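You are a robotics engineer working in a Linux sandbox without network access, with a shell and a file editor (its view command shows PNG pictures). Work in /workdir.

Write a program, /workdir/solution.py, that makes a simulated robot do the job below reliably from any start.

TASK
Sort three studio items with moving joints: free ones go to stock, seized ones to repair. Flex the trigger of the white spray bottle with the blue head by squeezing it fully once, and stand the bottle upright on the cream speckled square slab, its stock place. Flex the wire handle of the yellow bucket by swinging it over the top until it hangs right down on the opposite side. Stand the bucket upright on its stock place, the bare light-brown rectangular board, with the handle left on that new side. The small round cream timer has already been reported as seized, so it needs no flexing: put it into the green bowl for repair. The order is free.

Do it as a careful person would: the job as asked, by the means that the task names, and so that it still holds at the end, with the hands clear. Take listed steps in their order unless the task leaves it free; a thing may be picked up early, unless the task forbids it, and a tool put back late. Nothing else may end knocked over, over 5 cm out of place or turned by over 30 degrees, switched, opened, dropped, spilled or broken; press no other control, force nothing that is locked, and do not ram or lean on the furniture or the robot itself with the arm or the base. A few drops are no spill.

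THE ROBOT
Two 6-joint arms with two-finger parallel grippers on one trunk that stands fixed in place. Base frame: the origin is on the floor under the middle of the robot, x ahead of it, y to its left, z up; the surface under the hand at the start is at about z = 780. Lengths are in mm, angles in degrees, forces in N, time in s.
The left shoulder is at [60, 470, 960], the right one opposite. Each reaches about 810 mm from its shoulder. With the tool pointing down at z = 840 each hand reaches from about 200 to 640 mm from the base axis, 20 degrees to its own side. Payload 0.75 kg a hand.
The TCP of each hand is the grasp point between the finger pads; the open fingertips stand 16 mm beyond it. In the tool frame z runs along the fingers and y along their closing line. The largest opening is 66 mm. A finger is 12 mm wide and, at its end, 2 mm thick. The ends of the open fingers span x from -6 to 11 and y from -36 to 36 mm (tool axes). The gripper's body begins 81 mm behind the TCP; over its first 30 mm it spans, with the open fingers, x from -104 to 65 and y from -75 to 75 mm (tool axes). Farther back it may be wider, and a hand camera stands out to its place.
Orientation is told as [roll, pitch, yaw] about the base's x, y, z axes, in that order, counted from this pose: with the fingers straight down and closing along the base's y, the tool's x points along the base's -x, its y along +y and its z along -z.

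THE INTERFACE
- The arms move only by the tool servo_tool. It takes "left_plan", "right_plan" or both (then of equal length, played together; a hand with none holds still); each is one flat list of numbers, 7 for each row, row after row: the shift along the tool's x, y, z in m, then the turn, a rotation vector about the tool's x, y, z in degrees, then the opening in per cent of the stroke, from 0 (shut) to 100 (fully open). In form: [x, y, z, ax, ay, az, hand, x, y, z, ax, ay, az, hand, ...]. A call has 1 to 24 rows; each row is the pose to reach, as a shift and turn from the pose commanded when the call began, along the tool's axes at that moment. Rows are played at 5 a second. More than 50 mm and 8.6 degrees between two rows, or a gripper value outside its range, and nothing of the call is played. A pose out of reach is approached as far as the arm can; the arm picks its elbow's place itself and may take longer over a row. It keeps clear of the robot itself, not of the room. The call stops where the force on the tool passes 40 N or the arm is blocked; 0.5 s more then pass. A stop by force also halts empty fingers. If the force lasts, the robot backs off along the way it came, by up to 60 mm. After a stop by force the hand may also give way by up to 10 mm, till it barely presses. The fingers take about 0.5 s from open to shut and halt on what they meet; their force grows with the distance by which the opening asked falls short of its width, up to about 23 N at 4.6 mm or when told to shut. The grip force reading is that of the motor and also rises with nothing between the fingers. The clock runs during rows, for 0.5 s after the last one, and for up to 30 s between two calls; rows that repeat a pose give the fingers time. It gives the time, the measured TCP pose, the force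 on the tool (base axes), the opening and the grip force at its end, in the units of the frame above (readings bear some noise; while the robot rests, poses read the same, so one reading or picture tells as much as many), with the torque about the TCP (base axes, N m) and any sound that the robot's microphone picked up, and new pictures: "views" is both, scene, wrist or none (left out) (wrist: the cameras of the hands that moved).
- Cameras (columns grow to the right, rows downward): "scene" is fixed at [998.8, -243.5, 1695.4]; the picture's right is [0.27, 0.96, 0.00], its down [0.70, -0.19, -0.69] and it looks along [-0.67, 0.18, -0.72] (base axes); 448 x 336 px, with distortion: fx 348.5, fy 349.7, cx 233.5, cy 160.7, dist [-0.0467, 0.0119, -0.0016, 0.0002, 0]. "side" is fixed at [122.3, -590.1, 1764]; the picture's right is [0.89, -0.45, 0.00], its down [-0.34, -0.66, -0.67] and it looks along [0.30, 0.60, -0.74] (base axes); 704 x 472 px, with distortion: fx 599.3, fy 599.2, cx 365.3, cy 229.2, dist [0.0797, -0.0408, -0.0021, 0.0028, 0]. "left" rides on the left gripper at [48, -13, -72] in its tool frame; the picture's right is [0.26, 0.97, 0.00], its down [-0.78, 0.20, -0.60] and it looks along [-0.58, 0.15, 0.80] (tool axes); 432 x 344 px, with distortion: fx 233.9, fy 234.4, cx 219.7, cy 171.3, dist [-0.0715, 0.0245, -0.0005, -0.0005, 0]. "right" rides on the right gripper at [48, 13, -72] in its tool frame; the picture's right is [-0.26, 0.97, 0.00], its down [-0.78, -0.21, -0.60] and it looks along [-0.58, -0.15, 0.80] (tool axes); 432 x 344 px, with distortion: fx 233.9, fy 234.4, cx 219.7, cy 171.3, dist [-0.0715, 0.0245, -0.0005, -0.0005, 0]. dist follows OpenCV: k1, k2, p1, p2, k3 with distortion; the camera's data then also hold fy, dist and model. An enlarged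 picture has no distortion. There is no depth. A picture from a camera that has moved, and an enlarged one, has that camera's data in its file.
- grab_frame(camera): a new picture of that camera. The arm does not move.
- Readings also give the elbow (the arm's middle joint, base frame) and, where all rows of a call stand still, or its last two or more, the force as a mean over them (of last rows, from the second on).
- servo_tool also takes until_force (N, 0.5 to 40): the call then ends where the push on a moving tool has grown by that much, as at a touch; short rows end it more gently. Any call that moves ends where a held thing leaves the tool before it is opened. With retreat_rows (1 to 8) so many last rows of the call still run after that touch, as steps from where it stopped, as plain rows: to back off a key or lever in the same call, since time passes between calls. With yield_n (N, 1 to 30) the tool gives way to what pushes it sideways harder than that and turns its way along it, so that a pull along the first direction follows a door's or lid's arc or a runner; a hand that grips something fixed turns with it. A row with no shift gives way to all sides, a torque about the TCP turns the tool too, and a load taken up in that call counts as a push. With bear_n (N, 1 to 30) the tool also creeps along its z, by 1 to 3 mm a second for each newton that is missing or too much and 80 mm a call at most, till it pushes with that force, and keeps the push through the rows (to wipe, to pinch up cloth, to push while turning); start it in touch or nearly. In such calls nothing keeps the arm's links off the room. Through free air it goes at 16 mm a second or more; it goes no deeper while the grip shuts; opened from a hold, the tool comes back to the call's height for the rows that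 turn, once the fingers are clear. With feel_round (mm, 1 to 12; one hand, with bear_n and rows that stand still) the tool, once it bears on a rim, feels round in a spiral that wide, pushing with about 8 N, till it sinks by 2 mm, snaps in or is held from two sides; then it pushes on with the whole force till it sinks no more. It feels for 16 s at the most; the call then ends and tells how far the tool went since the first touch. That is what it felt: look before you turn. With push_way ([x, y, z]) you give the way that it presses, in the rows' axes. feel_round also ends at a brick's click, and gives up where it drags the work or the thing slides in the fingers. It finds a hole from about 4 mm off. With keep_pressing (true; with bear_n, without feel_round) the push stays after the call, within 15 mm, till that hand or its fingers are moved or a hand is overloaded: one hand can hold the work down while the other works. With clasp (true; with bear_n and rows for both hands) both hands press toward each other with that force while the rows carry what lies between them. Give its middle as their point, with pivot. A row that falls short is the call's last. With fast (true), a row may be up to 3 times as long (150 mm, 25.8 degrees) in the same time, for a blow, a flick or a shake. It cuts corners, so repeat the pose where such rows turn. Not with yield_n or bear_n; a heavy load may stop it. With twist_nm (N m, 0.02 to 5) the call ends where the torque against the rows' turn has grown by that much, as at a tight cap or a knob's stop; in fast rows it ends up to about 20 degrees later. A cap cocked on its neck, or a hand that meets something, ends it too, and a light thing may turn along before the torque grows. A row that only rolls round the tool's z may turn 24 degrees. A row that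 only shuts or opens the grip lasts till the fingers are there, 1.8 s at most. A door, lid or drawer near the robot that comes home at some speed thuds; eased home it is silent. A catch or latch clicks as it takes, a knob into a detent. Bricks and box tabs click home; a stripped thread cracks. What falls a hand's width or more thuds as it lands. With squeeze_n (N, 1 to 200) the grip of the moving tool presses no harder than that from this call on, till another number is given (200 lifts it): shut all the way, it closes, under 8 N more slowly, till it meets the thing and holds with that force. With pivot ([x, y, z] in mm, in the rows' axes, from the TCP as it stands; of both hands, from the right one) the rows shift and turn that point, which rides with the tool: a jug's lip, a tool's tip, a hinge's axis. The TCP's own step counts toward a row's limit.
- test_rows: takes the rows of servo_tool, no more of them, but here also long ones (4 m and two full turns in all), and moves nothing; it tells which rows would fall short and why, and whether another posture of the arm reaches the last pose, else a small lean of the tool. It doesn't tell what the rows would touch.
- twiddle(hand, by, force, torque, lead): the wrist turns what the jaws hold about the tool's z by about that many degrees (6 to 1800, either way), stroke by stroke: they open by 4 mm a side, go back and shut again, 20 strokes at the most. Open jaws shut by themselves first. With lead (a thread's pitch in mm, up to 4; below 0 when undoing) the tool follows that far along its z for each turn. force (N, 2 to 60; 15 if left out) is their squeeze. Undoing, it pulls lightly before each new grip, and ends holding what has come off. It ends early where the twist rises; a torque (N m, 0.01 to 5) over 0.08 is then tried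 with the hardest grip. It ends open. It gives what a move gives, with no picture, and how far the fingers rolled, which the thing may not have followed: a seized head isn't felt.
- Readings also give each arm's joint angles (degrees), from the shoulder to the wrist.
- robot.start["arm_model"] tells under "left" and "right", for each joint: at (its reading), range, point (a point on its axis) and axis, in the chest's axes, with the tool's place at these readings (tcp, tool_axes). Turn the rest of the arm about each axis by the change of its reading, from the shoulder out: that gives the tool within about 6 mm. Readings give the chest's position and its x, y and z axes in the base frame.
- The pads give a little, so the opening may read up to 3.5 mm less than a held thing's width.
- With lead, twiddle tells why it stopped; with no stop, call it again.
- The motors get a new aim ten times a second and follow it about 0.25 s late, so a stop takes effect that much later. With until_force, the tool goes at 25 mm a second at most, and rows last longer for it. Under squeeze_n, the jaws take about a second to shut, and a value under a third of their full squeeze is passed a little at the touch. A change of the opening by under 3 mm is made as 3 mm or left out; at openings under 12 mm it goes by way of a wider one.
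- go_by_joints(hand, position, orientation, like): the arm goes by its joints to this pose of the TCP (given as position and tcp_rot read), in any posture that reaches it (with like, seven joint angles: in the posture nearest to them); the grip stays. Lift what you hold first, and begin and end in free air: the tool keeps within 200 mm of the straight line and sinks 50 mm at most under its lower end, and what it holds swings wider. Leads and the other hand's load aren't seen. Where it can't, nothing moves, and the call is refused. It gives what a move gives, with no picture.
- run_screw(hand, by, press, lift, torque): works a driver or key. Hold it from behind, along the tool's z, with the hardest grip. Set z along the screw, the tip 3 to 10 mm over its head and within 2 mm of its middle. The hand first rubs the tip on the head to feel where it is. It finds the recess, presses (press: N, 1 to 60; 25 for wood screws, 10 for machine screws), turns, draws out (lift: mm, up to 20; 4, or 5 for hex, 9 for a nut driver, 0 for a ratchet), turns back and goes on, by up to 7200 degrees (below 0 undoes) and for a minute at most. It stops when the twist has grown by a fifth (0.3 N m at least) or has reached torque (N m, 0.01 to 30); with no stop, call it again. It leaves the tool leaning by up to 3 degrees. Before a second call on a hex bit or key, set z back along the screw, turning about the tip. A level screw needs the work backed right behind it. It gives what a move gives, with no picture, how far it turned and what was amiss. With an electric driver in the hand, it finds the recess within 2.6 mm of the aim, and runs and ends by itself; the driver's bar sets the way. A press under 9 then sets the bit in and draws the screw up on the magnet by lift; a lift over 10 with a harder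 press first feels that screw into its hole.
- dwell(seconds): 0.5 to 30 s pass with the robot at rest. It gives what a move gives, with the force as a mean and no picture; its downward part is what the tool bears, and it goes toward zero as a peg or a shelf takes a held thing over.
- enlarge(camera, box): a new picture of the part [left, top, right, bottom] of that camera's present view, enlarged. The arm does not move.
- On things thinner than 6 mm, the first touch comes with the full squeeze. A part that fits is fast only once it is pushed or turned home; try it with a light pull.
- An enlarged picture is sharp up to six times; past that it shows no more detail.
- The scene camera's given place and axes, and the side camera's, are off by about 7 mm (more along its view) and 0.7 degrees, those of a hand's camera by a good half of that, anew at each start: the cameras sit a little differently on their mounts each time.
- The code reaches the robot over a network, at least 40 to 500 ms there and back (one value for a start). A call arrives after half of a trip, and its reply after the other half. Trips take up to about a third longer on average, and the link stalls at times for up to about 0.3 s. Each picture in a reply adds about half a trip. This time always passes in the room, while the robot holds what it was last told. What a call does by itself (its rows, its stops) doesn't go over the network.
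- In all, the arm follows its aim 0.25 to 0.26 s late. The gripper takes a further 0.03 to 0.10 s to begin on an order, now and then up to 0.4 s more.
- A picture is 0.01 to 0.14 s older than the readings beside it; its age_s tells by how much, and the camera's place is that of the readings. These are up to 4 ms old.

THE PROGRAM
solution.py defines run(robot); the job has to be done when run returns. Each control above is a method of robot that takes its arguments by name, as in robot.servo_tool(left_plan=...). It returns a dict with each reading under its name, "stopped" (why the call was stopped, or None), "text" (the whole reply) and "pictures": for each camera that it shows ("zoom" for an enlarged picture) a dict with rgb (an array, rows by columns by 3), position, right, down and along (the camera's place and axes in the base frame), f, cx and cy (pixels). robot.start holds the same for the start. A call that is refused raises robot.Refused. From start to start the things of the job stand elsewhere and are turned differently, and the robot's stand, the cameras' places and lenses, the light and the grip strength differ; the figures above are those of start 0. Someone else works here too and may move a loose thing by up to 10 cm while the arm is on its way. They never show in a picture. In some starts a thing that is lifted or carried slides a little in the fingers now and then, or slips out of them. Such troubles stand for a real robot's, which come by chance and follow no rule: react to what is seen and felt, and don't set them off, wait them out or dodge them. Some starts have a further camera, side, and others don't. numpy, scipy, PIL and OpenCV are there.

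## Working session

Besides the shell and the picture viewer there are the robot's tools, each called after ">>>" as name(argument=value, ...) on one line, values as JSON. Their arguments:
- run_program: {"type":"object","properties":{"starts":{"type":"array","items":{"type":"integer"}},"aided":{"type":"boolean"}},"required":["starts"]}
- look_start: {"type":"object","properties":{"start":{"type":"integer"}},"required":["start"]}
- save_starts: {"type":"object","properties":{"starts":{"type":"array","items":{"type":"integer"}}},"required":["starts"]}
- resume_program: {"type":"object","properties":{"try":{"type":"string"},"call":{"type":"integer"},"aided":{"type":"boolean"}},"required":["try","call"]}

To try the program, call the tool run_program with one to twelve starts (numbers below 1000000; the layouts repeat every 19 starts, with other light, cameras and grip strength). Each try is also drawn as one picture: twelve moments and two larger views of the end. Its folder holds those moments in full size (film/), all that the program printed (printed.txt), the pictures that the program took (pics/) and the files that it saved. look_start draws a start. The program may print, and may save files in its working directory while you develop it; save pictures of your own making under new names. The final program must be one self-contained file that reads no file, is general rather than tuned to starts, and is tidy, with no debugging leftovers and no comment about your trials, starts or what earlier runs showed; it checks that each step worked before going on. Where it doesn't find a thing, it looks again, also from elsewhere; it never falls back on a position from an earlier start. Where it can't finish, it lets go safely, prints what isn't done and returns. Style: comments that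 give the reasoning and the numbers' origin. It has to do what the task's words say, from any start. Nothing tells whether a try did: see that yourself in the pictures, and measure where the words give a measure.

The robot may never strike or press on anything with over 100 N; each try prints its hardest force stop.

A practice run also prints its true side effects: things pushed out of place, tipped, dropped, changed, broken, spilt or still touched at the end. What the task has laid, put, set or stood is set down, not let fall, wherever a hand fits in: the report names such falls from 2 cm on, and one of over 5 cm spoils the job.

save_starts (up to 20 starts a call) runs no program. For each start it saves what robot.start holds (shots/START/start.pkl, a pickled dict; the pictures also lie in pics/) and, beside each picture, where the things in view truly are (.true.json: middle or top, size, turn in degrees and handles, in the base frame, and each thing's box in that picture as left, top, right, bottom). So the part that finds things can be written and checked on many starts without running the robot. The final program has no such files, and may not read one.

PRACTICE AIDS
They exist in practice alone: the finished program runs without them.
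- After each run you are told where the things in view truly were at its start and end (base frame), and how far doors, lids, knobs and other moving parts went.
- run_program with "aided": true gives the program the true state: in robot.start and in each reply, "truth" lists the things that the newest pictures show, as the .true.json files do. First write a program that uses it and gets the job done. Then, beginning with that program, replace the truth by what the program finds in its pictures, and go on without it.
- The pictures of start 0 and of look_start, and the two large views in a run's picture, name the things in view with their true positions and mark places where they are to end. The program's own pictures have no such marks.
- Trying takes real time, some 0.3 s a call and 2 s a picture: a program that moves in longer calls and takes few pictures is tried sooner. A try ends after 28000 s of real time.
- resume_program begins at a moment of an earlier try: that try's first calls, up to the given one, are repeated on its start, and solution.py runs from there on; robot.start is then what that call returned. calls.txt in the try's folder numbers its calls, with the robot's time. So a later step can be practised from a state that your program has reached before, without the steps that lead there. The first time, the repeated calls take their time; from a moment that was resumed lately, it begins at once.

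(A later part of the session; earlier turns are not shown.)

```bash
cd /workdir; cat dev/parts/50_arm.py
```

```text
# ----------------------------------------------------------------------------------------
# The arms
# ----------------------------------------------------------------------------------------

STROKE = 66.0


class Trouble(Exception):
    """A step did not work out; the job is looked at afresh."""


# Points that stand for the open gripper (tool frame): fingertips, finger roots and body.
GRIPPER = np.array([(4, y, 16) for y in (-36, 36)]
                   + list(itertools.product((-24, 24), (-63, 63), (-50,)))
                   + list(itertools.product((-104, -20, 65), (-75, 0, 75), (-81, -140))), float)
LINK_RADIUS = 45.0


def room_around(points, obstacles):
    """The least distance from points to upright cylinders (x, y, radius, top)."""
    x, y, radius, top = np.reshape(obstacles, (-1, 4)).T[:, :, None]
    beside = np.hypot(points[:, 0] - x, points[:, 1] - y) - radius
    return float(np.maximum(beside, points[:, 2] - top).min(initial=1000.0))


def clearance(hand, path, obstacles):
    """The least distance of gripper and forearm from the obstacles and the table."""
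    obstacles = [*obstacles, (0, 0, 1e4, TABLE_Z)]
    frames = [forward(hand, q) for q in path]
    gripper = np.concatenate([GRIPPER @ rot.T + pos for pos, rot, _, _ in frames])
    forearm = np.concatenate([np.linspace(elbow, wrist, 6) for _, _, elbow, wrist in frames])
    return min(room_around(gripper, obstacles), room_around(forearm, obstacles) - LINK_RADIUS)


def joint_path(hand, postures):
    """Steps of 30 mm and 7 degrees at most from each posture to the next."""
    path = []
    for a, b in zip(postures, postures[1:]):
        frames = [forward(hand, q) for q in np.linspace(a, b, 11)]
        way = sum(max(norm(f[0] - g[0]), 4.3 * norm(rotvec_of(f[1] @ g[1].T)))
                  for f, g in zip(frames, frames[1:]))
        path += list(np.linspace(a, b, int(max(way / 30, np.abs(b - a).max() / 7)) + 2)[1:])
    return path


def postures_for(hand, poses, spare, obstacles):
    """Joint angles for a run of poses, all with the wrist the same way round, or None if
    one is out of reach or within a centimetre of an obstacle."""
    options = []
    for pose in poses:
        options.append(inverse(hand, *pose, spare))
        if not options[-1]:
            return None
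    for first in sorted(options[0], key=lambda q: abs(q[3])):
        path = [first]
        for found in options[1:]:
            path += [q for q in found if np.abs(q - path[-1]).max() < 60][:1]
        if len(path) == len(poses) and clearance(hand, path, obstacles) > 10:
            return path
    return None


class Arm:
    """One arm. Its joints are soft: each rests short of its command by a sag and by its
    friction, on the side it last moved to. Moves are given as joint angles to be read, and
    are sent with that lag added."""

    def __init__(self, robot, hand):
        self.robot, self.hand = robot, hand
        self.read(robot.start)
        self.home = self.q
        self.side = np.zeros(6)
        self.opening = STROKE
        self.eye = Eye(robot.start["pictures"][hand], self.pos, self.rot, self.gap)

    def read(self, reply):
        self.q = np.delete(vec(*reply[self.hand + "_joint angles"]), 2)
        self.pos = vec(*reply[self.hand + "_position"])
        self.rot = Rotation.from_euler("xyz", reply[self.hand + "_tcp_rot"],
                                       degrees=True).as_matrix() @ TOOL_DOWN
        self.gap = reply[self.hand + "_finger_gap"]
        self.grip = reply[self.hand + "_finger_force"]
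        self.force = vec(*reply[self.hand + "_wrist_force"])

    def command(self, q, side):
        """The pose to command for the joints to come to rest at q. The shoulder's sag and
        friction grow with the hand's lever (fitted to free moves); the friction is taken a
        sixth too low, so that a joint never overshoots."""
        pos, _, _, wrist = forward(self.hand, q)
        lever = norm(((pos + wrist) / 2 - SHOULDER[self.hand])[:2]) / 1000
        sag = vec(0, 0.4 - 3.6 * lever, 0, 0, 0, 0)
        friction = vec(0.1, 1.85 * lever, 0.32, 0.1, 0.18, 0.12)
        return forward(self.hand, q + sag + side * friction)[:2]

    def joints_for(self, pos, rot, near=None):
        """At the end of the arm's reach the fingers may point outward by up to 8 degrees
        more than asked; each degree brings the wrist about 3 mm nearer."""
        near = self.q if near is None else near
        away = np.cross(rot[:, 2], pos - SHOULDER[self.hand])
        for tip in np.arange(0, 8.1, 0.5):
            found = inverse(self.hand, pos, turn(tip * away / norm(away)) @ rot, spare=2)
            if found:
                return min(found, key=lambda q: np.abs(q - near).sum())
        raise Trouble(f"the {self.hand} hand can't reach {np.round(pos)}")

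    def line(self, pos, rot, step=25.0):
        """Joint angles along a straight move, `step` mm (or a quarter as many degrees) apart."""
        spin = rotvec_of(rot @ self.rot.T)
        count = int(max(norm(pos - self.pos), 4 * norm(spin)) / step) + 1
        path = [self.q]
        for share in np.arange(1, count + 1) / count:
            path.append(self.joints_for(self.pos + share * (pos - self.pos),
                                        turn(share * spin) @ self.rot, path[-1]))
        return path[1:]

    def with_shoulder_at(self, angle, q):
        """Nearly the posture q, with the TCP kept in place by the other joints."""
        pos = forward(self.hand, q)[0]
        jac = np.array([forward(self.hand, q + 0.1 * step)[0] - pos for step in np.eye(6)]).T / 0.1
        others = jac * (1, 0, 1, 1, 1, 1)
        change = -others.T @ np.linalg.solve(others @ others.T + 0.3 * np.eye(3), jac[:, 1])
        change[1] = 1.0
        return q + change * (angle - q[1])

    def play(self, path, opening=None, **options):
        """Runs through the joint angles in `path`. Returns why it was stopped, or None."""
        self.opening = self.opening if opening is None else opening
        poses, anchor = [self.command(self.q, self.side)], self.q
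        for q in path:
            # Turning the shoulder back puts the tool 5 mm off: not worth it for a smaller step.
            if -0.45 < (q[1] - anchor[1]) * self.side[1] < 0:
                q = self.with_shoulder_at(anchor[1], q)
            moving = np.abs(q - anchor) > 0.07
            side = np.where(moving, np.sign(q - anchor), self.side)
            if side[1] != self.side[1]:  # take up the shoulder's play before the rest sets off
                poses.append(self.command(anchor, side))
            poses.append(self.command(q, side))
            self.side, anchor = side, np.where(moving, q, anchor)
        steps = [poses[0]]
        for (a, rot_a), (b, rot_b) in zip(poses, poses[1:] + poses[-1:]):
            spin = rotvec_of(rot_b @ rot_a.T)
            count = int(max(norm(b - a) / 45, norm(spin) / 8)) + 1
            steps += [(a + k / count * (b - a), turn(k / count * spin) @ rot_a)
                      for k in range(1, count + 1)]
        while len(steps) > 1:
            (origin, axes), rows = steps[0], []
            for pos, rot in steps[1:25]:
                rows += [*(pos - origin) @ axes / 1000, *rotvec_of(axes.T @ rot),
                         100 * self.opening / STROKE]
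            reply = self.robot.servo_tool(**{self.hand + "_plan": [float(v) for v in rows]},
                                          views="none", **options)
            self.read(reply)
            if reply["stopped"]:
                self.side = vec(0, 1, 0, 0, 0, 0)  # the command is reset, and the shoulder sags
                return reply["stopped"]
            steps = steps[24:]
        return None

    def follow(self, path, opening=None, **options):
        stopped = self.play(path, opening, **options)
        if stopped:
            raise Trouble(f"the {self.hand} arm was stopped: {stopped}")

    def move(self, pos, rot, step=25.0, opening=None, within=None):
        """A straight move; with `within`, corrected till the reading is that near."""
        self.follow(self.line(pos, rot, step), opening)
        for _ in range(4 if within else 0):
            if norm(self.pos - pos) > within:
                self.follow(self.line(pos, rot, step))

    def fingers(self, opening, squeeze=200):
        self.follow([self.q] * 4, opening, squeeze_n=squeeze)

    def look(self, held=None):
        """`held`: shape, axes and origin (tool frame) of a thing that blocks the view."""
        pic = self.robot.grab_frame(camera=self.hand)["pictures"][self.hand]
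        return self.eye.view(pic, self.gap, held)

    def travel(self, goal, obstacles, opening=None):
        """Goes by the joints to the posture `goal`: directly if that keeps clear, else by way
        of the start's raised shoulder and elbow, where the hand passes over everything."""
        for _ in range(4):  # in passing the straight wrist, the arm may turn it the other way round
            raised = [np.r_[q[0], self.home[1:3], q[3:]] for q in (self.q, goal)]
            paths = [joint_path(self.hand, [self.q, *via, goal])
                     for via in ([], raised[:1], raised[1:], raised)]
            enough = min(50, clearance(self.hand, [self.q, goal], obstacles) - 5)
            self.follow(max(paths, key=lambda p: min(enough, clearance(self.hand, p, obstacles))), opening)
            if np.abs(self.q - goal).max() < 20:
                return
        raise Trouble(f"the {self.hand} arm took another posture")
```

```bash
cd /workdir; cat dev/parts/60_survey.py dev/parts/70_job.py dev/parts/72_timer.py
```

```text
# ----------------------------------------------------------------------------------------
# Where the things are
# ----------------------------------------------------------------------------------------

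THINGS = {"timer": TIMER, "bowl": BOWL, "bottle": BOTTLE, "slab": SLAB, "bucket": BUCKET, "board": BOARD}
# Radius and height of an upright cylinder round each thing that an arm could strike.
BULK = {"timer": (TIMER_RADIUS, TIMER_HEIGHT), "bowl": (BOWL_RADIUS, BOWL_FLOOR + TIMER_HEIGHT),
        "bottle": (60.0, 204.0), "bucket": (HANDLE_RADIUS + 5, BUCKET_HEIGHT)}
WORK_MIDDLE, WORK_HALF = vec(450, 0, TABLE_Z), (300, 600)  # the table within the arms' reach
# Quality of a sighting: true ones mostly score over SURE, chance fits under LIKELY.
SURE, LIKELY, FAINT = 0.7, 0.55, 0.4


class Survey:
    """Finds things with the fixed cameras, and with the hands' where those fail. A camera
    places everything up to 35 mm off, but all alike; so each camera's sightings are kept
    apart, and the way from a thing to its goal is taken within one camera."""

    def __init__(self, robot, arms):
        self.robot, self.arms = robot, arms
        pictures = robot.start["pictures"]
        self.tints = {camera: View(pic).tint for camera, pic in pictures.items()}
        self.fixed = [camera for camera in pictures if camera not in arms]
        self.seen = {}
        self.raised = None  # the bucket's turn, while its handle may be standing up

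    def place(self, name):
        """[x, y, z, yaw]: the mean of the sightings, with the turn of the best."""
        poses = list(self.seen[name].values())
        return np.r_[np.mean(poses, axis=0)[:3], poses[0][3]]

    def way(self, name, goal):
        """The level shift that takes one thing onto another."""
        ways = [self.seen[goal][c] - pose for c, pose in self.seen[name].items() if c in self.seen[goal]]
        return np.mean(ways or [self.place(goal) - self.place(name)], axis=0)[:3] * (1, 1, 0)

    def obstacles(self, but=None):
        found = [(*self.place(name)[:2], radius, TABLE_Z + height)
                 for name, (radius, height) in BULK.items() if name in self.seen and name != but]
        if self.raised is not None and but != "bucket":
            for y in (-110, -55, 0, 55, 110):
                x, y, z = rot_z(self.raised) @ (0, y, np.sqrt(160**2 - y**2)) + self.place("bucket")[:3]
                found.append((x, y, 30, z + HINGE_HEIGHT))
        return found

    def look(self, camera):
        return View(self.robot.grab_frame(camera=camera)["pictures"][camera], self.tints[camera])

    def close_up(self, camera, view, shape, pose):
        rot, shift = standing(view)(pose)
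        uv = view.pixels(np.concatenate([corners for _, corners in shape.parts]) @ rot.T + shift)
        middle = (uv.min(0) + uv.max(0)) / 2
        half = np.maximum(0.65 * np.ptp(uv, axis=0).max(), view.size / 14)
        box = np.r_[np.clip(middle - half, 0, view.size - 20), np.clip(middle + half, 20, view.size)]
        reply = self.robot.enlarge(camera=camera, box=[int(v) for v in box])
        return View(reply["pictures"]["zoom"], self.tints[camera])

    def close_ups(self, shape, name, height=0.0):
        """For each fixed camera that has seen a thing: an enlarged picture of a shape `height`
        over its place, and that pose."""
        for camera, pose in list(self.seen[name].items()):
            if camera in self.fixed:
                pose = pose + (0, 0, height, 0)
                yield self.close_up(camera, self.look(camera), shape, pose), pose

    def check(self, camera, view, shape, pose, half):
        """(quality, pose) of the best match near a pose, in an enlarged picture."""
        zoom, z = self.close_up(camera, view, shape, pose), pose[2]
        score, pose = search(zoom, shape, pose, (half, half))[0]
        for _ in range(2):  # the second round starts nearer, and so finds the finer edges
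            pose, _, support = fit(zoom, shape, standing(zoom), pose, np.r_[pose[:2], z, pose[3]],
                                   np.diag([20, 20, 1, 15]) ** 2, shape.grain)
        return (score + support) / 2, pose

    def sight(self, camera, shape, middle, half):
        """(quality, pose) of the best match in one camera."""
        view, found = self.look(camera), [(0.0, None)]
        for score, pose in search(view, shape, middle, half):
            if score > 0.1 and found[-1][0] < SURE:
                found.append(self.check(camera, view, shape, pose, 30))
        return max(found, key=lambda item: item[0])

    def hanging(self, shape, goal, height):
        """The level offset of a hanging thing's foot from a goal, and its lean (a rotation
        vector), or None if no fixed camera shows it well."""
        found = []
        for zoom, pose in self.close_ups(shape, goal, height):
            x = np.r_[search(zoom, shape, pose, (60, 60))[0][1][:3], 0, 0]

            def placed(x):
                return zoom.rot.T @ turn([*x[3:], 0]), zoom.rot.T @ (x[:3] - zoom.pos)

            for _ in range(2):
                x, _, support = fit(zoom, shape, placed, x, np.r_[pose[:3], 0, 0],
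                                    np.diag([40, 40, 2, 4, 4]) ** 2, shape.grain)
            if support > LIKELY:
                found.append((np.r_[x[:2] - pose[:2], 0], np.r_[x[3:], 0]))
        return np.mean(found, axis=0) if found else None

    def note(self, name, sightings, least):
        """Keeps the best sighting, if it is good enough, and those that agree with it."""
        ranked = sorted(sightings.items(), key=lambda item: -item[1][0])
        quality, best = ranked[0][1]
        if quality < least:
            return False
        self.seen[name] = {camera: pose for camera, (score, pose) in ranked
                           if score >= FAINT and norm(pose[:2] - best[:2]) < 70}
        return True

    def refresh(self, name, middle=None, least=LIKELY):
        """Looks again near a place (where the thing was, if none is given); no arm moves."""
        middle = self.place(name) if middle is None else middle
        return self.note(name, {c: self.sight(c, THINGS[name], middle, (130, 130)) for c in self.fixed}, least)

    def confirm(self, name):
        """Makes sure of a goal that may be partly hidden by now; such a one is measured badly,
        so its old place stands unless another fits clearly better. Returns whether it does."""
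        if name not in self.seen:
            self.find(name)
            return False
        best = 0.0
        for camera, pose in self.seen[name].items():
            if camera in self.fixed and best < LIKELY:
                quality, now = self.check(camera, self.look(camera), THINGS[name], pose, 8)
                best = max(best, quality if norm(now[:2] - pose[:2]) < 20 else 0.0)
        return best >= LIKELY or not self.refresh(name, least=max(LIKELY, best + 0.15))

    def find(self, name, rise=0.0):
        """Looks everywhere for a thing whose foot is `rise` over the table."""
        where = (THINGS[name], WORK_MIDDLE + rise * UP, WORK_HALF)
        sightings = {camera: self.sight(camera, *where) for camera in self.fixed}
        if self.note(name, sightings, LIKELY):
            return self.place(name)
        for inward, arm in itertools.product((45, 15), self.arms.values()):
            # The start's posture, turned inward and with the camera tipped farther down.
            arm.travel(arm.home + (inward, 0, 0, 0, 10, 0), self.obstacles())
            sightings[arm.hand, inward] = self.sight(arm.hand, *where)
            sightings.update({camera: self.sight(camera, *where) for camera in self.fixed})
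            arm.travel(arm.home, self.obstacles())
            if self.note(name, sightings, LIKELY):
                return self.place(name)
        if not self.note(name, sightings, FAINT):
            raise Trouble(f"the {name} is not to be seen")
        return self.place(name)


# ----------------------------------------------------------------------------------------
# What the three jobs share. A station is a tool pose (point, axes) in a thing's own frame.
# ----------------------------------------------------------------------------------------

# Degrees kept free at each joint's stop when planning. The widest leaves 30 mm of reach for
# the errors of cameras and readings; narrower ones are taken only if nothing else will do.
SPARES = (12, 7, 3)
CARRY_HEIGHT = 32.0  # clears slab and board when the readings are 10 mm off; a slip falls little


def placed_at(pose, stations):
    frame = rot_z(pose[3])
    return [(pose[:3] + frame @ point, frame @ rot) for point, rot in stations]


def between(a, b, count=6):
    """Poses (x, y, z, yaw) of a thing along a straight carry."""
    return np.linspace(a, np.r_[b[:3], a[3] + wrap(b[3] - a[3])], count)


class Job:
    """Base of the three jobs: attempt() does what is left to do, or raises Trouble."""

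    slide = 0.0  # how far the thing can slide down in the fingers and still be held

    def __init__(self, arms, survey):
        self.arms, self.survey = arms, survey
        self.arm = None  # the arm that is at work
        self.origin = None  # the pose at which it picked up what it holds

    def arms_by_distance(self, pose):
        return sorted(self.arms.values(), key=lambda arm: norm(pose[:3] - SHOULDER[arm.hand]))

    def set_out(self, arm, posture, opening=STROKE):
        if self.arm not in (None, arm):
            self.withdraw()
        self.arm = arm
        arm.travel(posture, self.survey.obstacles(), opening)

    def watch(self, track, name, reach, held=None):
        if not track.update(self.arm.look(held), reach):
            raise Trouble(f"the {name} is no longer where it was")

    def close_in(self, track, name, stations, within, held=None):
        """Goes from station to station, looking again at each. At the last it stays until a
        new picture finds the tool `within` mm of its aim, so the thing is at rest, too."""
        for station in stations[:-1]:
            self.arm.move(*track.to_hand(*station), within=4)
            self.watch(track, name, 18, held)
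        for _ in range(4):
            self.arm.move(*track.to_hand(*stations[-1]), step=12, within=within)
            self.watch(track, name, 12, held)
            off = norm(track.to_hand(*stations[-1])[0] - self.arm.pos)
            if off < 1.3 * within:
                return
        if off > 3 * within:
            raise Trouble(f"the hand does not settle at the {name}")

    def pick_up(self, name, width, height):
        """Shuts the fingers on something `width` wide (the pads give by up to 3.5 mm)."""
        arm = self.arm
        arm.fingers(0)
        if not width - 5 < arm.gap < width + 3:
            raise Trouble(f"the fingers missed the {name}")
        self.origin = (arm.pos, arm.rot, arm.gap, height)
        self.carry(arm.pos + height * UP, arm.rot, step=8)

    def holds(self):
        return self.origin is not None and abs(self.arm.gap - self.origin[2]) < min(6, self.origin[2] / 2)

    def carry(self, pos, rot, step=14):
        self.arm.move(pos, rot, step, within=3)
        if not self.holds():
            raise Trouble("the load has slipped out")

    def set_down(self, level, slid=0.0):
        """Lowers the load till it is felt to stand, which should be with the TCP at `level`, or
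        up to `slid` higher if it has slid in the fingers. The arm gives about 3 mm for each
        newton, so the command must go well below that."""
        arm = self.arm
        # The first centimetre goes unfelt: the joints' friction changes sides there.
        arm.follow(arm.line(arm.pos - max(8, arm.pos[2] - level - 20 - slid) * UP, arm.rot, 6))
        arm.play(arm.line(np.r_[arm.pos[:2], level - 40], arm.rot, 3), until_force=6)
        if arm.pos[2] > level + 12:  # friction, or a touch? Only a touch stops it twice.
            arm.play(arm.line(np.r_[arm.pos[:2], level - 25], arm.rot, 3), until_force=6)
        if arm.pos[2] > level + 15 + slid:
            raise Trouble("the load came to rest too high")

    def let_go(self, opening):
        self.origin = None
        self.arm.fingers(opening)
        if self.arm.gap < opening - 5:
            self.arm.fingers(opening)

    def withdraw(self):
        """Draws the fingers straight back, as far as the arm can, and goes home."""
        arm = self.arm
        if arm is None:
            return
        for back in (90, 60, 30):
            if inverse(arm.hand, arm.pos - back * arm.rot[:, 2], arm.rot):
                arm.move(arm.pos - back * arm.rot[:, 2], arm.rot, step=14)
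                break
        arm.travel(arm.home, self.survey.obstacles())
        self.arm = None

    def recover(self):
        """Puts back what is still held and clears the hand away."""
        arm = self.arm
        if arm is None:
            return
        try:
            if self.holds():
                pos, rot, _, height = self.origin
                self.carry(np.r_[arm.pos[:2], max(arm.pos[2], pos[2] + height)], arm.rot)
                self.carry(np.r_[pos[:2], arm.pos[2]], rot)
                self.set_down(pos[2], self.slide)
        except Trouble as trouble:
            print(trouble)
        self.let_go(min(STROKE, arm.gap + 14))
        self.withdraw()


# ----------------------------------------------------------------------------------------
# The timer: taken from above by its body, below the seized dial
# ----------------------------------------------------------------------------------------

TIMER_GRIP = 36.0  # TCP over its foot: the fingertips then close 20 mm above that
OVER_BOWL = TIMER_GRIP + BOWL_HEIGHT + 36  # clears the rim even if it slides to the fingertips


def from_above(*points):
    return [(vec(*point), aim(0, 90)) for point in points]


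class TimerJob(Job):
    title = "timer into the bowl"
    slide = 22.0
    # The camera looks ahead of the fingers, so the first looks are taken from behind.
    approach = from_above((-70, 0, 220), (-30, 0, 145), (0, 0, 105), (0, 0, 86))
    entry = from_above((0, 0, 66), (0, 0, TIMER_GRIP))
    delivery = from_above((12, 0, OVER_BOWL), (0, 0, OVER_BOWL - 10), (0, 0, TIMER_GRIP + BOWL_FLOOR))

    def heading_at(self, arm, name, stations, obstacles, spare):
        """The thing's pose with a turn that suits the gripper, and the first posture."""
        place = self.survey.place(name)
        for twist in (0, 25, -25, 50, -50, 80, -80):
            pose = np.r_[place[:3], heading(place[:3] - SHOULDER[arm.hand]) + twist]
            path = postures_for(arm.hand, placed_at(pose, stations), spare, obstacles)
            if path:
                return pose, path[0]
        return None

    def plan(self):
        for spare, arm in itertools.product(SPARES, self.arms_by_distance(self.survey.place("timer"))):
            pick = self.heading_at(arm, "timer", self.approach + self.entry,
                                   self.survey.obstacles(but="timer"), spare)
            drop = self.heading_at(arm, "bowl", self.delivery[:2], self.survey.obstacles(), spare)
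            if pick and drop:
                return arm, *pick, drop[0]
        raise Trouble("no arm reaches both timer and bowl")

    def attempt(self):
        self.survey.confirm("bowl")
        self.survey.find("timer")
        if norm(self.survey.way("timer", "bowl")) < BOWL_RADIUS - TIMER_RADIUS:
            return
        arm, timer, posture, bowl = self.plan()
        self.set_out(arm, posture)
        track = Track(TIMER, timer)
        self.watch(track, "timer", 60)
        # The timer is only 4 mm narrower than the open fingers.
        self.close_in(track, "timer", self.approach[1:], 1.0)
        arm.move(*track.to_hand(*self.entry[0]), step=8, within=1.2)
        self.watch(track, "timer", 8)
        arm.move(*track.to_hand(*self.entry[1]), step=8)
        self.pick_up("timer", 2 * TIMER_RADIUS, OVER_BOWL - TIMER_GRIP)
        goal = self.deliver(track, bowl[3])
        self.let_go(STROKE)
        self.check(goal)
        self.withdraw()

    def deliver(self, timer, yaw):
        held = (TIMER, TOOL_DOWN, vec(0, 0, TIMER_GRIP))
        for _ in range(3):
            bowl = Track(BOWL, np.r_[timer.pos + self.survey.way("timer", "bowl"), yaw])
            bowl.x[4:] = timer.x[4:]
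            self.carry(*bowl.to_hand(*self.delivery[0]))
            try:
                self.watch(bowl, "bowl", 36, held)
                self.close_in(bowl, "bowl", self.delivery[1:2], 3.0, held)
            except Trouble:
                if not self.holds() or self.survey.confirm("bowl"):
                    raise
            else:
                self.set_down(bowl.to_hand(*self.delivery[2])[0][2], self.slide)
                return bowl
        raise Trouble("the hand camera does not find the bowl")

    def check(self, bowl):
        self.arm.move(*bowl.to_hand(*from_above((0, 0, OVER_BOWL))[0]), step=12)
        self.arm.move(*bowl.to_hand(*self.approach[0]))
        timer = Track(TIMER, bowl.x[:4] + (0, 0, BOWL_FLOOR, 0))
        timer.x[4:] = bowl.x[4:]
        view = self.arm.look()
        if not (bowl.update(view, 30) and timer.update(view, 30)
                and norm((timer.pos - bowl.pos)[:2]) < BOWL_RADIUS - TIMER_RADIUS):
            raise Trouble("the timer is not seen in the bowl")
        self.survey.seen.pop("timer")
```

```bash
cd /workdir; cat dev/parts/74_bottle.py dev/parts/90_run.py
```

```text
# ----------------------------------------------------------------------------------------
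# The spray bottle: squeezed from the side where it stands, then carried by its neck
# ----------------------------------------------------------------------------------------

NECK_HEIGHT, NECK_WIDTH, NECK_OPENING = 146.0, 30.0, 44.0
# From the collar's back to the trigger is 64 mm at rest and about 52 mm at its stop.
SQUEEZED_GAP = (46.0, 55.0)


def from_side(azimuth, x, steps):
    """Stations for (distance of the fingertips from the point x, height) pairs. The slight
    dip keeps the wrist up; the camera is underneath and sees head and trigger from below."""
    rot = aim(azimuth, 6)
    return [(vec(x, 0, z) - (16 + away) * rot[:, 2] * (1, 1, 0), rot) for away, z in steps]


def squeeze_stations(azimuth, height=163.5):
    """One finger passes behind the collar, the other before the trigger: high up, where they
    have 4 mm of play. Then they sink, to press the trigger with a longer lever; under 161 mm
    its slanting end would wedge the bottle fast between the open fingers."""
    return (from_side(azimuth, 14.7, [(110, 178), (60, 174), (30, 173), (16, 172.5), (7, 172.5), (-10, 171.5)])
            + from_side(azimuth, 16.2, [(-10, height)]))


def neck_stations(azimuth):
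    return from_side(azimuth, 0, [(110, 165), (60, 152), (24, NECK_HEIGHT), (-12, NECK_HEIGHT)])


class BottleJob(Job):
    title = "spray bottle flexed and on the slab"
    flexed, squeezes = False, 0

    def squeeze_plan(self, pose):
        obstacles = self.survey.obstacles(but="bottle")
        for spare, arm, azimuth in itertools.product(SPARES[:2], self.arms_by_distance(pose),
                                                     (-88, 88, -82, 82, -94, 94)):
            path = postures_for(arm.hand, placed_at(pose, squeeze_stations(azimuth)), spare, obstacles)
            if path:
                return arm, azimuth, path[0]
        return None

    def carry_plans(self, pose, goal):
        """Ways to take the bottle by its neck, from any side but the trigger's, to a point."""
        obstacles = self.survey.obstacles(but="bottle")
        if room_around(np.linspace(pose[:3], goal, 12), obstacles) < 45:
            return
        for spare, arm, azimuth in itertools.product(SPARES[:2], self.arms_by_distance(goal),
                                                     (-88, 88, -100, 100, -65, 65, -35, 35, 0)):
            stations = neck_stations(azimuth)
            pick = placed_at(pose, stations)
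            if not postures_for(arm.hand, pick, spare, obstacles):
                continue
            for twist in (0, 20, -20, 40, -40, 60, -60):
                end = np.r_[goal, pose[3] + twist]
                way = [placed_at(p, stations)[-1] for p in between(pose, end)]
                path = postures_for(arm.hand, pick + way + placed_at(end, stations[::-1]), spare, obstacles)
                if path:
                    yield arm, azimuth, path[0], end

    def relay_plan(self, pose, will_do):
        """A carry to a place on the bare board from where the next step can be done."""
        self.survey.confirm("board")
        board = self.survey.place("board")
        for x, y in ((40, 60), (0, 0), (-40, 60), (40, -60), (-40, -60)):
            spot = board[:3] + rot_z(wrap(2 * board[3]) / 2) @ (x, y, BOARD_TOP)
            for plan in itertools.islice(self.carry_plans(pose, spot), 12):
                if will_do(plan[-1]):
                    return plan
        raise Trouble("no arm can get at the bottle")

    def attempt(self):
        for _ in range(5):
            self.survey.confirm("slab")
            slab = self.survey.place("slab")[:3] + SLAB_TOP * UP
            pose = self.survey.find("bottle")
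            if norm(self.survey.way("bottle", "slab")) < 90:
                pose = self.survey.find("bottle", SLAB_TOP)
            # Its foot is 34 mm in radius and the slab 90 mm: this leaves 20 mm to the edge.
            if self.flexed and norm(self.survey.way("bottle", "slab")) < 36:
                return
            if not self.flexed:
                plan = self.squeeze_plan(pose)
                if plan:
                    self.squeeze(pose, *plan)
                else:
                    self.move(pose, "board", *self.relay_plan(pose, self.squeeze_plan))
            else:
                def to_slab(start):
                    return next(self.carry_plans(start, slab), None)
                plan = to_slab(pose)
                if plan:
                    self.move(pose, "slab", *plan)
                else:
                    self.move(pose, "board", *self.relay_plan(pose, to_slab))
            self.withdraw()
        raise Trouble("the bottle is not on the slab")

    def squeeze(self, pose, arm, azimuth, posture):
        stations = squeeze_stations(azimuth, 163.5 - 2.5 * min(self.squeezes, 2))
        self.set_out(arm, posture)
        track = Track(BOTTLE, pose)
        self.watch(track, "bottle", 54)
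        self.close_in(track, "bottle", stations[1:-2], 1.0)
        for station in stations[-2:]:
            arm.move(*track.to_hand(*station), step=4, within=1.5)
        # The trigger's spring yields 0.3 mm for each newton; at the stop, more force gains nothing.
        self.squeezes += 1
        arm.fingers(0, squeeze=15)
        arm.fingers(0, squeeze=15)
        eased = arm.gap
        arm.fingers(0)
        self.flexed = SQUEEZED_GAP[0] < arm.gap < SQUEEZED_GAP[1] and eased - arm.gap < 1.3
        self.let_go(STROKE)
        self.back_out(track, azimuth)
        if not self.flexed:
            raise Trouble("the trigger did not go to its stop")

    def back_out(self, track, azimuth):
        """The fingers rise to where they are free, and leave only if the bottle stays behind.
        It may lean on one of them now, so they go by where it stood before the squeeze."""
        arm, stood = self.arm, track.x
        for height in (173.5, 175, 177):
            inside, outside = (track.to_hand(*station)
                               for station in from_side(azimuth, 14.0, [(-10, height), (10, height)]))
            arm.move(*inside, step=4, within=1.2)
            arm.move(*outside, step=5, within=2)
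            if track.update(arm.look(), 18) and norm(track.pos - stood[:3]) < 11:
                return
            track.x = stood
        raise Trouble("the bottle clings to the fingers")

    def move(self, pose, onto, arm, azimuth, posture, end):
        stations = neck_stations(azimuth)
        self.set_out(arm, posture, NECK_OPENING)
        track = Track(BOTTLE, pose)
        self.watch(track, "bottle", 54)
        self.close_in(track, "bottle", stations[1:-1], 2.0)
        arm.move(*track.to_hand(*stations[-1]), step=8, within=2)
        self.pick_up("bottle", NECK_WIDTH, CARRY_HEIGHT)
        start, beside = track.x[:4].copy(), end[:3] - self.survey.place(onto)[:3]
        for _ in range(3):  # the goal may be moved while the bottle is on its way
            way = self.survey.way("bottle", onto)
            track.x[:4] = start + np.r_[way + beside * (1, 1, 0), end[3] - pose[3]]
            track.x[2] = start[2] + end[2] - pose[2]
            pos, rot = track.to_hand(*stations[-1])
            self.carry(np.r_[pos[:2], arm.pos[2]], rot)
            if self.survey.confirm(onto):
                break
        self.set_down(pos[2])
        self.let_go(NECK_OPENING)
        self.survey.seen["bottle"] = {"hand": end}


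# ----------------------------------------------------------------------------------------


def see_through(job, robot):
    """Tries a job until it is done. Returns whether it is."""
    for _ in range(6):
        try:
            job.attempt()
            return True
        except (Trouble, robot.Refused) as trouble:
            print(f"{job.title}: {trouble}; looking again")
        for _ in range(3):
            try:
                job.recover()
                break
            except (Trouble, robot.Refused) as trouble:
                print(f"{job.title}: {trouble}")
    return False


def run(robot):
    arms = {hand: Arm(robot, hand) for hand in ("left", "right")}
    survey = Survey(robot, arms)
    for name in THINGS:
        try:
            survey.find(name)
        except Trouble as trouble:
            print(trouble)
    # The bucket comes last: on the board it would stand in the way to the other two.
    for kind in (TimerJob, BottleJob, BucketJob):
        print("done:" if see_through(kind(arms, survey), robot) else "NOT done:", kind.title)
```

```bash
cd /workdir; cat dev/parts/76_bucket.py
```

```text
# ----------------------------------------------------------------------------------------
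# The bucket: its handle is raised in the loose fork of the fingers, pinched at the top for
# the carry, and let down on the other side once the bucket stands on the board. Where the
# handle is out of reach, or is to stay as it hangs, the bucket is carried by its rim.
# ----------------------------------------------------------------------------------------

ROLLER_WIDTH, FORK_OPENING = 18.0, 30.0  # the width reads less behind the fingertips
RIM_WIDTH = 6.5
FORK_DEPTH = 14.0  # how far the fingertips reach past the roller's axis
# Leaning along the roller gives the arm reach; more than this brings the camera to the wire.
TOP_SLANT = 46.0
SLANTS = (-15, -35, -55, 15, 35, 50)  # at the start; those below 0 give the camera its best view


def fork(swing, tilt, slant, depth=FORK_DEPTH, along=0.0, ahead=0.0):
    """A station with a finger on either side of the roller. The fingers point at the hinge,
    as for a swing of `tilt`, but lean by `slant` along the roller. `along` shifts them along
    it and `ahead` the way it swings. The middle of a pad lies 4 mm off the TCP."""
    tangent, axis, radial = rot_y(tilt).T
    cos, sin = np.cos(np.radians(slant)), np.sin(np.radians(slant))
    z = sin * axis - cos * radial
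    rot = np.stack([np.cross(z, tangent), -tangent, z], 1)
    return roller_at(swing) + along * axis + ahead * tangent + rot @ (-4.15, 0, depth / cos - 16), rot


def lookout(side, face, slant):
    """A station that shows the roller against the bucket's yellow. The handle hangs at `side`
    (-1 or 1) or stands up (0); `face` is the side from which the hand comes."""
    return fork(side * HANDLE_STOP, face * 60, slant, -125 * np.cos(np.radians(slant)))


def entering(side, face, slant):
    """Rows (the arguments of fork) that get the roller between the open fingers: those from
    which the bucket is watched, and the rest."""
    if not side:
        return [(0, face * 65, slant, depth) for depth in (-58, -25, -14, -1)], [(0, face * 65, slant)]
    # A hanging handle is too near the wall for the fork. One fingertip lifts it past the rim,
    # toward the roller's end, where the wall curves away and leaves 5 mm more room.
    stop, level, end = side * HANDLE_STOP, side * 90, -28 * np.sign(slant)
    looks = [(stop, level, slant, depth, end, -15 * side) for depth in (-58, -25, -14, -1)]
    lift = [(side * swing, level, slant, -1, end, -23 * side) for swing in np.linspace(91, 72, 10)]
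    return looks, lift + [(side * 68, side * 80, slant, FORK_DEPTH, end / 2, -23 * side),
                          (side * 60, side * 65, slant, FORK_DEPTH, 0, -5 * side)]


def raising(side, face, slant, tilt):
    """Rows of (swing, tilt, slant) up to the top."""
    return np.linspace((side * 60, face * 65, slant), (0, tilt, TOP_SLANT), 19)[1:]


def lowering(side, tilt):
    """Rows of (swing, tilt, slant) down to where the lower finger nears the rim."""
    return np.linspace((0, tilt, TOP_SLANT), (side * 65, side * 58, TOP_SLANT), 19)[1:]


def leaving(side):
    """The lower finger sinks on while it slides out from under the roller."""
    return np.linspace((side * 66, side * 59, TOP_SLANT, 12), (side * 78, side * 66, TOP_SLANT, -30), 10)


def forks(*runs):
    return [fork(*row) for rows in runs for row in rows]


def at_rim(roll):
    """Stations for pinching the rim at -x from above, along the wall, which leans by 6.7 degrees."""
    return [(vec(-102 - 0.117 * z, 0, z), aim(0, 83.3, roll)) for z in (380, 330, 295, 236)]


def match_handle(view, placed, pose, side):
    """(score, yaw, swing) of the roller's best match, within 60 degrees of the pose's turn."""
    found, moves = [(0, 0, 0)], np.mgrid[-9:10:3, 0:1, -9:10:3].reshape(3, -1).T.astype(float)
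    for yaw, swing in itertools.product(pose[3] + np.arange(-60, 61, 3),
                                        [side * HANDLE_STOP] if side else (-8, -4, 0, 4, 8)):
        rot, shift = placed(np.r_[pose[:3], yaw, pose[4:]])
        roller = shift + rot @ roller_at(swing)
        if side * rot[:, 0] @ roller <= 0:  # else it is behind the bucket
            found.append((sweep(view, ROLLER, rot, roller, moves @ rot.T, 3).max(), yaw, swing))
    return max(found)


class HandleTrack(Track):
    """The bucket while its handle moves with the fingers. The wrist turns by 100 degrees and
    more meanwhile, and the readings' error changes by more than the fork is deep."""

    def follow(self, view, swing, along=4):
        """Refines the track by the roller, which tells nothing along its swing, and the rim."""
        self.drift(view)
        seen = self.seen_by(view)

        def placed(x):
            rot, shift = seen(x[:7])
            return rot @ rot_y(x[7]), shift + rot @ roller_at(x[7])

        mean, found = np.r_[self.x, swing], []
        rot, shift = placed(mean)
        moves = np.mgrid[-12:12.1:1.2, 0:1, -12:12.1:1.2].reshape(3, -1).T
        for y in range(-along, along + 1, 4):
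            if (shift + rot @ (0, y, 0))[2] > 60:  # any nearer, and its end would be at the lens
                score = sweep(view, ROLLER, rot, shift + rot @ (0, y, 0), moves @ rot.T, 1.3)
                score -= 0.005 * abs(moves[:, 2]) + 0.002 * abs(y)
                found.append((score.max(), *moves[np.argmax(score)] + (0, y, 0)))
        score, ahead, y, out = max(found, default=(0, 0, 0, 0))
        start = mean + np.r_[rot_z(self.yaw) @ rot_y(swing) @ (0, y, out), 0, 0, 0, 0,
                             np.degrees(ahead / HANDLE_RADIUS)]
        x, cov, self.support = fit(view, ROLLER, placed, start, mean, block_diag(self.cov, 30**2), 1.5)
        if score + self.support > 0.85:
            self.x, self.cov = x[:7], cov[:7, :7]
        x, cov, support = fit(view, BUCKET, seen, self.x, self.x, self.cov, 6)
        if support > 0.25:
            self.x, self.cov = x, cov


class BucketJob(Job):
    title = "bucket handle swung over and bucket on the board"
    # The bucket's turn is told so that its handle started on side -1 and is to end on side 1.
    yaw, side = None, -1
    # The two places known to be free for it, and their heights; "spot" is where it first stood.
    levels = {"board": BOARD_TOP, "spot": 0.0}

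    def attempt(self):
        survey = self.survey
        for _ in range(5):
            survey.confirm("board")
            survey.find("bucket")
            survey.seen.setdefault("spot", survey.seen["bucket"])
            if norm(survey.way("bucket", "board")) < 100:
                survey.find("bucket", BOARD_TOP)
            swing = self.find_handle()
            if self.side == 1 and self.on_board():
                return self.withdraw()
            pose = np.r_[survey.place("bucket")[:3], self.yaw]
            plan = self.side != 1 and self.swing_plan(pose)
            if plan:
                self.swing_over(swing, *plan)
            else:
                self.carry_by_rim(*self.rim_plan(pose))
            self.withdraw()
        raise Trouble("the bucket is not in the middle of the board")

    def on_board(self):
        """Its foot is 102 mm in radius; the board reaches 120 and 140 mm from its middle."""
        off = self.survey.way("bucket", "board") @ rot_z(self.survey.place("board")[3])
        return abs(off[0]) < 16 and abs(off[1]) < 26

    def stood_on(self, goal, yaw):
        return np.r_[self.survey.place(goal)[:2], TABLE_Z + self.levels[goal], yaw]

    def find_handle(self):
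        """Looks where the handle is likeliest, then elsewhere. Returns its swing."""
        if self.yaw is None:
            places = [(-1, yaw) for yaw in (0, 80, -80, 180)]
        else:
            places = [(side, self.yaw) for side in sorted((1, -1, 0), key=lambda side: side != self.side)]
        for side, yaw in places:
            for view, pose, placed in self.views_of_handle(side, yaw):
                score, seen_yaw, swing = match_handle(view, placed, pose, side)
                if score > 0.62:  # the roller scores 0.7 and more, chance fits up to 0.6
                    self.yaw, self.side = seen_yaw, side
                    self.survey.raised = None if side else seen_yaw
                    return swing
        if self.side == -1:
            self.yaw = None
        raise Trouble("the bucket's handle is not to be seen")

    def views_of_handle(self, side, yaw):
        """Pictures that would show the handle at `side`, with the bucket's pose in each."""
        if side == 1:  # it hangs away from the robot, toward the scene camera
            for zoom, pose in self.survey.close_ups(BUCKET, "bucket"):
                yield zoom, np.r_[pose[:3], yaw], standing(zoom)
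        place = self.survey.place("bucket")[:3]
        for slant, arm, sign, face in itertools.product(
                SLANTS, self.arms_by_distance(place), (1, -1), [side] if side else (-1, 1)):
            station = lookout(sign * side, sign * face, slant)
            pose = placed_at(np.r_[place, yaw + 90 - 90 * sign], [station])
            path = postures_for(arm.hand, pose, SPARES[1], self.survey.obstacles())
            if path:
                self.set_out(arm, path[0])
                track, view = Track(BUCKET, np.r_[place, yaw]), arm.look()
                if not track.update(view, 60):
                    raise Trouble("the bucket is no longer where it was")
                yield view, np.r_[track.pos, yaw, track.x[4:]], Track.seen_by(view)
                return

    def swing_plan(self, pose):
        """An arm, the fork's leans, and where to let the handle down, or None. With sign -1
        all stations are taken in the bucket's frame turned half round. The board's far side
        is at the end of the arm's reach, so the bucket is turned a little on the way."""
        obstacles = self.survey.obstacles(but="bucket")
        for goal, spare, arm, sign, slant, tilt in itertools.product(
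                self.levels, SPARES, self.arms_by_distance(pose), (1, -1), SLANTS, (-35, 35)):
            side, start = sign * self.side, pose + (0, 0, 0, 90 - 90 * sign)
            face = side or np.sign(tilt)
            looks, lift = entering(side, face, slant)
            top = [fork(0, tilt, TOP_SLANT)]
            up = placed_at(start, [lookout(side, face, slant)]
                           + forks(looks, lift[::3], raising(side, face, slant, tilt)[::3]) + top)
            postures = postures_for(arm.hand, up, spare, obstacles)
            if not postures:
                continue
            down, options = top + forks(lowering(sign, tilt)[::3], leaving(sign)[::3]), []
            for twist in range(-60, 61, 5):
                end = self.stood_on(goal, start[3] + twist)
                way = [placed_at(p + (0, 0, CARRY_HEIGHT, 0), top)[0] for p in between(start, end)]
                path = postures_for(arm.hand, way + placed_at(end, down), spare, obstacles)
                if path and postures_for(arm.hand, up + way, spare, obstacles):
                    # Wanted: the elbow well bent, and then the least turn.
                    options.append((min(60, *(q[2] for q in path)) - 0.1 * abs(twist), twist))
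            if options:
                return arm, postures[0], start, sign, slant, tilt, goal, max(options)[1]
        return None

    def rim_plan(self, pose):
        """A carry to the board or, with the handle still to be swung, to where that can be
        done. The pinch is on the half of the rim that is free of the wire."""
        obstacles = self.survey.obstacles(but="bucket")
        for spare, goal, twist in itertools.product(SPARES[1:], ["board"] if self.side == 1 else self.levels,
                                                    (0, -25, 25, -50, 50, -80, 80)):
            for arm, aside, roll in itertools.product(self.arms_by_distance(pose),
                                                      (0, 30, -30, 55, -55), (90, -90)):
                start = pose + (0, 0, 0, aside + 180 * (self.side == -1))
                end, stations = self.stood_on(goal, start[3] + twist), at_rim(roll)
                way = [placed_at(p + (0, 0, CARRY_HEIGHT, 0), stations)[-1] for p in between(start, end)]
                path = postures_for(arm.hand, placed_at(start, stations) + way
                                    + placed_at(end, stations[:1:-1]), spare, obstacles)
                if path:
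                    if self.side == 1 or self.swing_plan(self.stood_on(goal, pose[3] + twist)):
                        return arm, path[0], start, stations, goal, twist
                    break
        raise Trouble("no arm can take the bucket to the board")

    def swing_over(self, swing, arm, posture, start, sign, slant, tilt, goal, twist):
        side = sign * self.side
        face = side or np.sign(tilt)
        self.set_out(arm, posture)
        track = HandleTrack(bucket_with_handle(sign * swing), start)
        self.watch(track, "bucket", 54)
        looks, lift = entering(side, face, slant)
        self.close_in(track, "bucket", forks(looks[:-1]), 1.2)
        arm.move(*track.to_hand(*fork(*looks[-1])), step=6, within=1.2)
        self.watch(track, "bucket", 8)
        self.side = 0
        self.yaw = self.survey.raised = track.yaw + 90 - 90 * sign
        self.turn_handle(track, lift[:-2], 5)
        self.turn_handle(track, lift[-2:], 1)
        arm.fingers(FORK_OPENING)
        self.turn_handle(track, raising(side, face, slant, tilt), 2)
        top = fork(0, tilt, TOP_SLANT)
        for _ in range(2):
            arm.move(*track.to_hand(*top), step=6, within=2)
            track.follow(arm.look(), 0)
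        self.stand_on(goal, twist, track, top, "handle")
        self.let_go(FORK_OPENING)
        track.cov = track.cov + np.diag([12, 12, 3, 2, 0, 0, 0]) ** 2
        track.follow(arm.look(), 0, along=32)
        self.turn_handle(track, lowering(sign, tilt), 2)
        self.guide(track, leaving(sign))
        self.side = 1
        arm.move(arm.pos - 40 * arm.rot[:, 2], arm.rot)

    def guide(self, track, rows):
        path = [self.arm.q]
        for station in forks(rows):
            goal = self.arm.joints_for(*track.to_hand(*station), path[-1])
            way = norm(forward(self.arm.hand, goal)[0] - forward(self.arm.hand, path[-1])[0])
            path += list(np.linspace(path[-1], goal, int(way / 9) + 2)[1:])
        self.arm.follow(path[1:])

    def turn_handle(self, track, rows, every):
        for first in range(0, len(rows), every):
            part = rows[first:first + every]
            self.guide(track, part)
            track.follow(self.arm.look(), part[-1][0])

    def carry_by_rim(self, arm, posture, start, stations, goal, twist):
        self.set_out(arm, posture)
        track = Track(BUCKET, start)
        self.watch(track, "bucket", 54)
        self.close_in(track, "bucket", stations[1:-1], 3.0)
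        self.stand_on(goal, twist, track, stations[-1], "rim")
        self.let_go(STROKE)

    def stand_on(self, goal, twist, track, grip, part):
        """Pinches handle or rim at the station `grip`, and stands the bucket on the goal."""
        arm, survey = self.arm, self.survey
        survey.confirm("board")
        under = survey.place("bucket")[2] - TABLE_Z
        arm.move(*track.to_hand(*grip), step=8, within=2)
        if part == "handle":
            self.pick_up(part, ROLLER_WIDTH, CARRY_HEIGHT - under)
        else:  # held by one side, it sags by 5 degrees: the hand lifts more, and tips back
            self.pick_up(part, RIM_WIDTH, CARRY_HEIGHT - under + 12)
            grip = (grip[0], rot_y(-5) @ grip[1])
            self.carry(arm.pos, track.to_hand(*grip)[1], step=5)
        track.x[:4] += np.r_[survey.way("bucket", goal) + (self.levels[goal] - under) * UP, twist]
        self.yaw += twist / 2  # the best guess, should it slip out on the way
        pos, rot = track.to_hand(*grip)
        self.carry(np.r_[pos[:2], arm.pos[2]], rot, step=11)
        self.yaw += twist / 2
        if survey.raised is not None:
            survey.raised = self.yaw
        survey.seen["bucket"] = {"hand": self.stood_on(goal, self.yaw)}
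        self.hang_plumb(goal, track, grip, rot_z(track.yaw)[:, 1] * (part == "handle"))
        self.set_down(track.to_hand(*grip)[0][2])

    def hang_plumb(self, goal, track, grip, hinge):
        """The pads hold the bucket at whatever lean the hand has taken on, and 5 degrees put
        the foot 35 mm aside. So the hand is set right by what the fixed cameras see."""
        arm = self.arm
        for _ in range(3):
            arm.robot.dwell(seconds=1.5)  # the bucket stops swinging
            self.survey.confirm("board")
            seen = self.survey.hanging(BUCKET, goal, CARRY_HEIGHT)
            if seen is None:
                return
            off, lean = seen
            lean -= (lean @ hinge) * hinge  # about the hinge it hangs freely
            off += np.cross(np.radians(lean), rot_z(track.yaw) @ grip[0]) * (1, 1, 0)
            if norm(off) < 6 and norm(lean) < 1.5:
                return
            track.x[:3] -= off
            track.x[4:] += lean
            pos, rot = track.to_hand(*grip)
            self.carry(np.r_[pos[:2], arm.pos[2]], rot, step=6)
```

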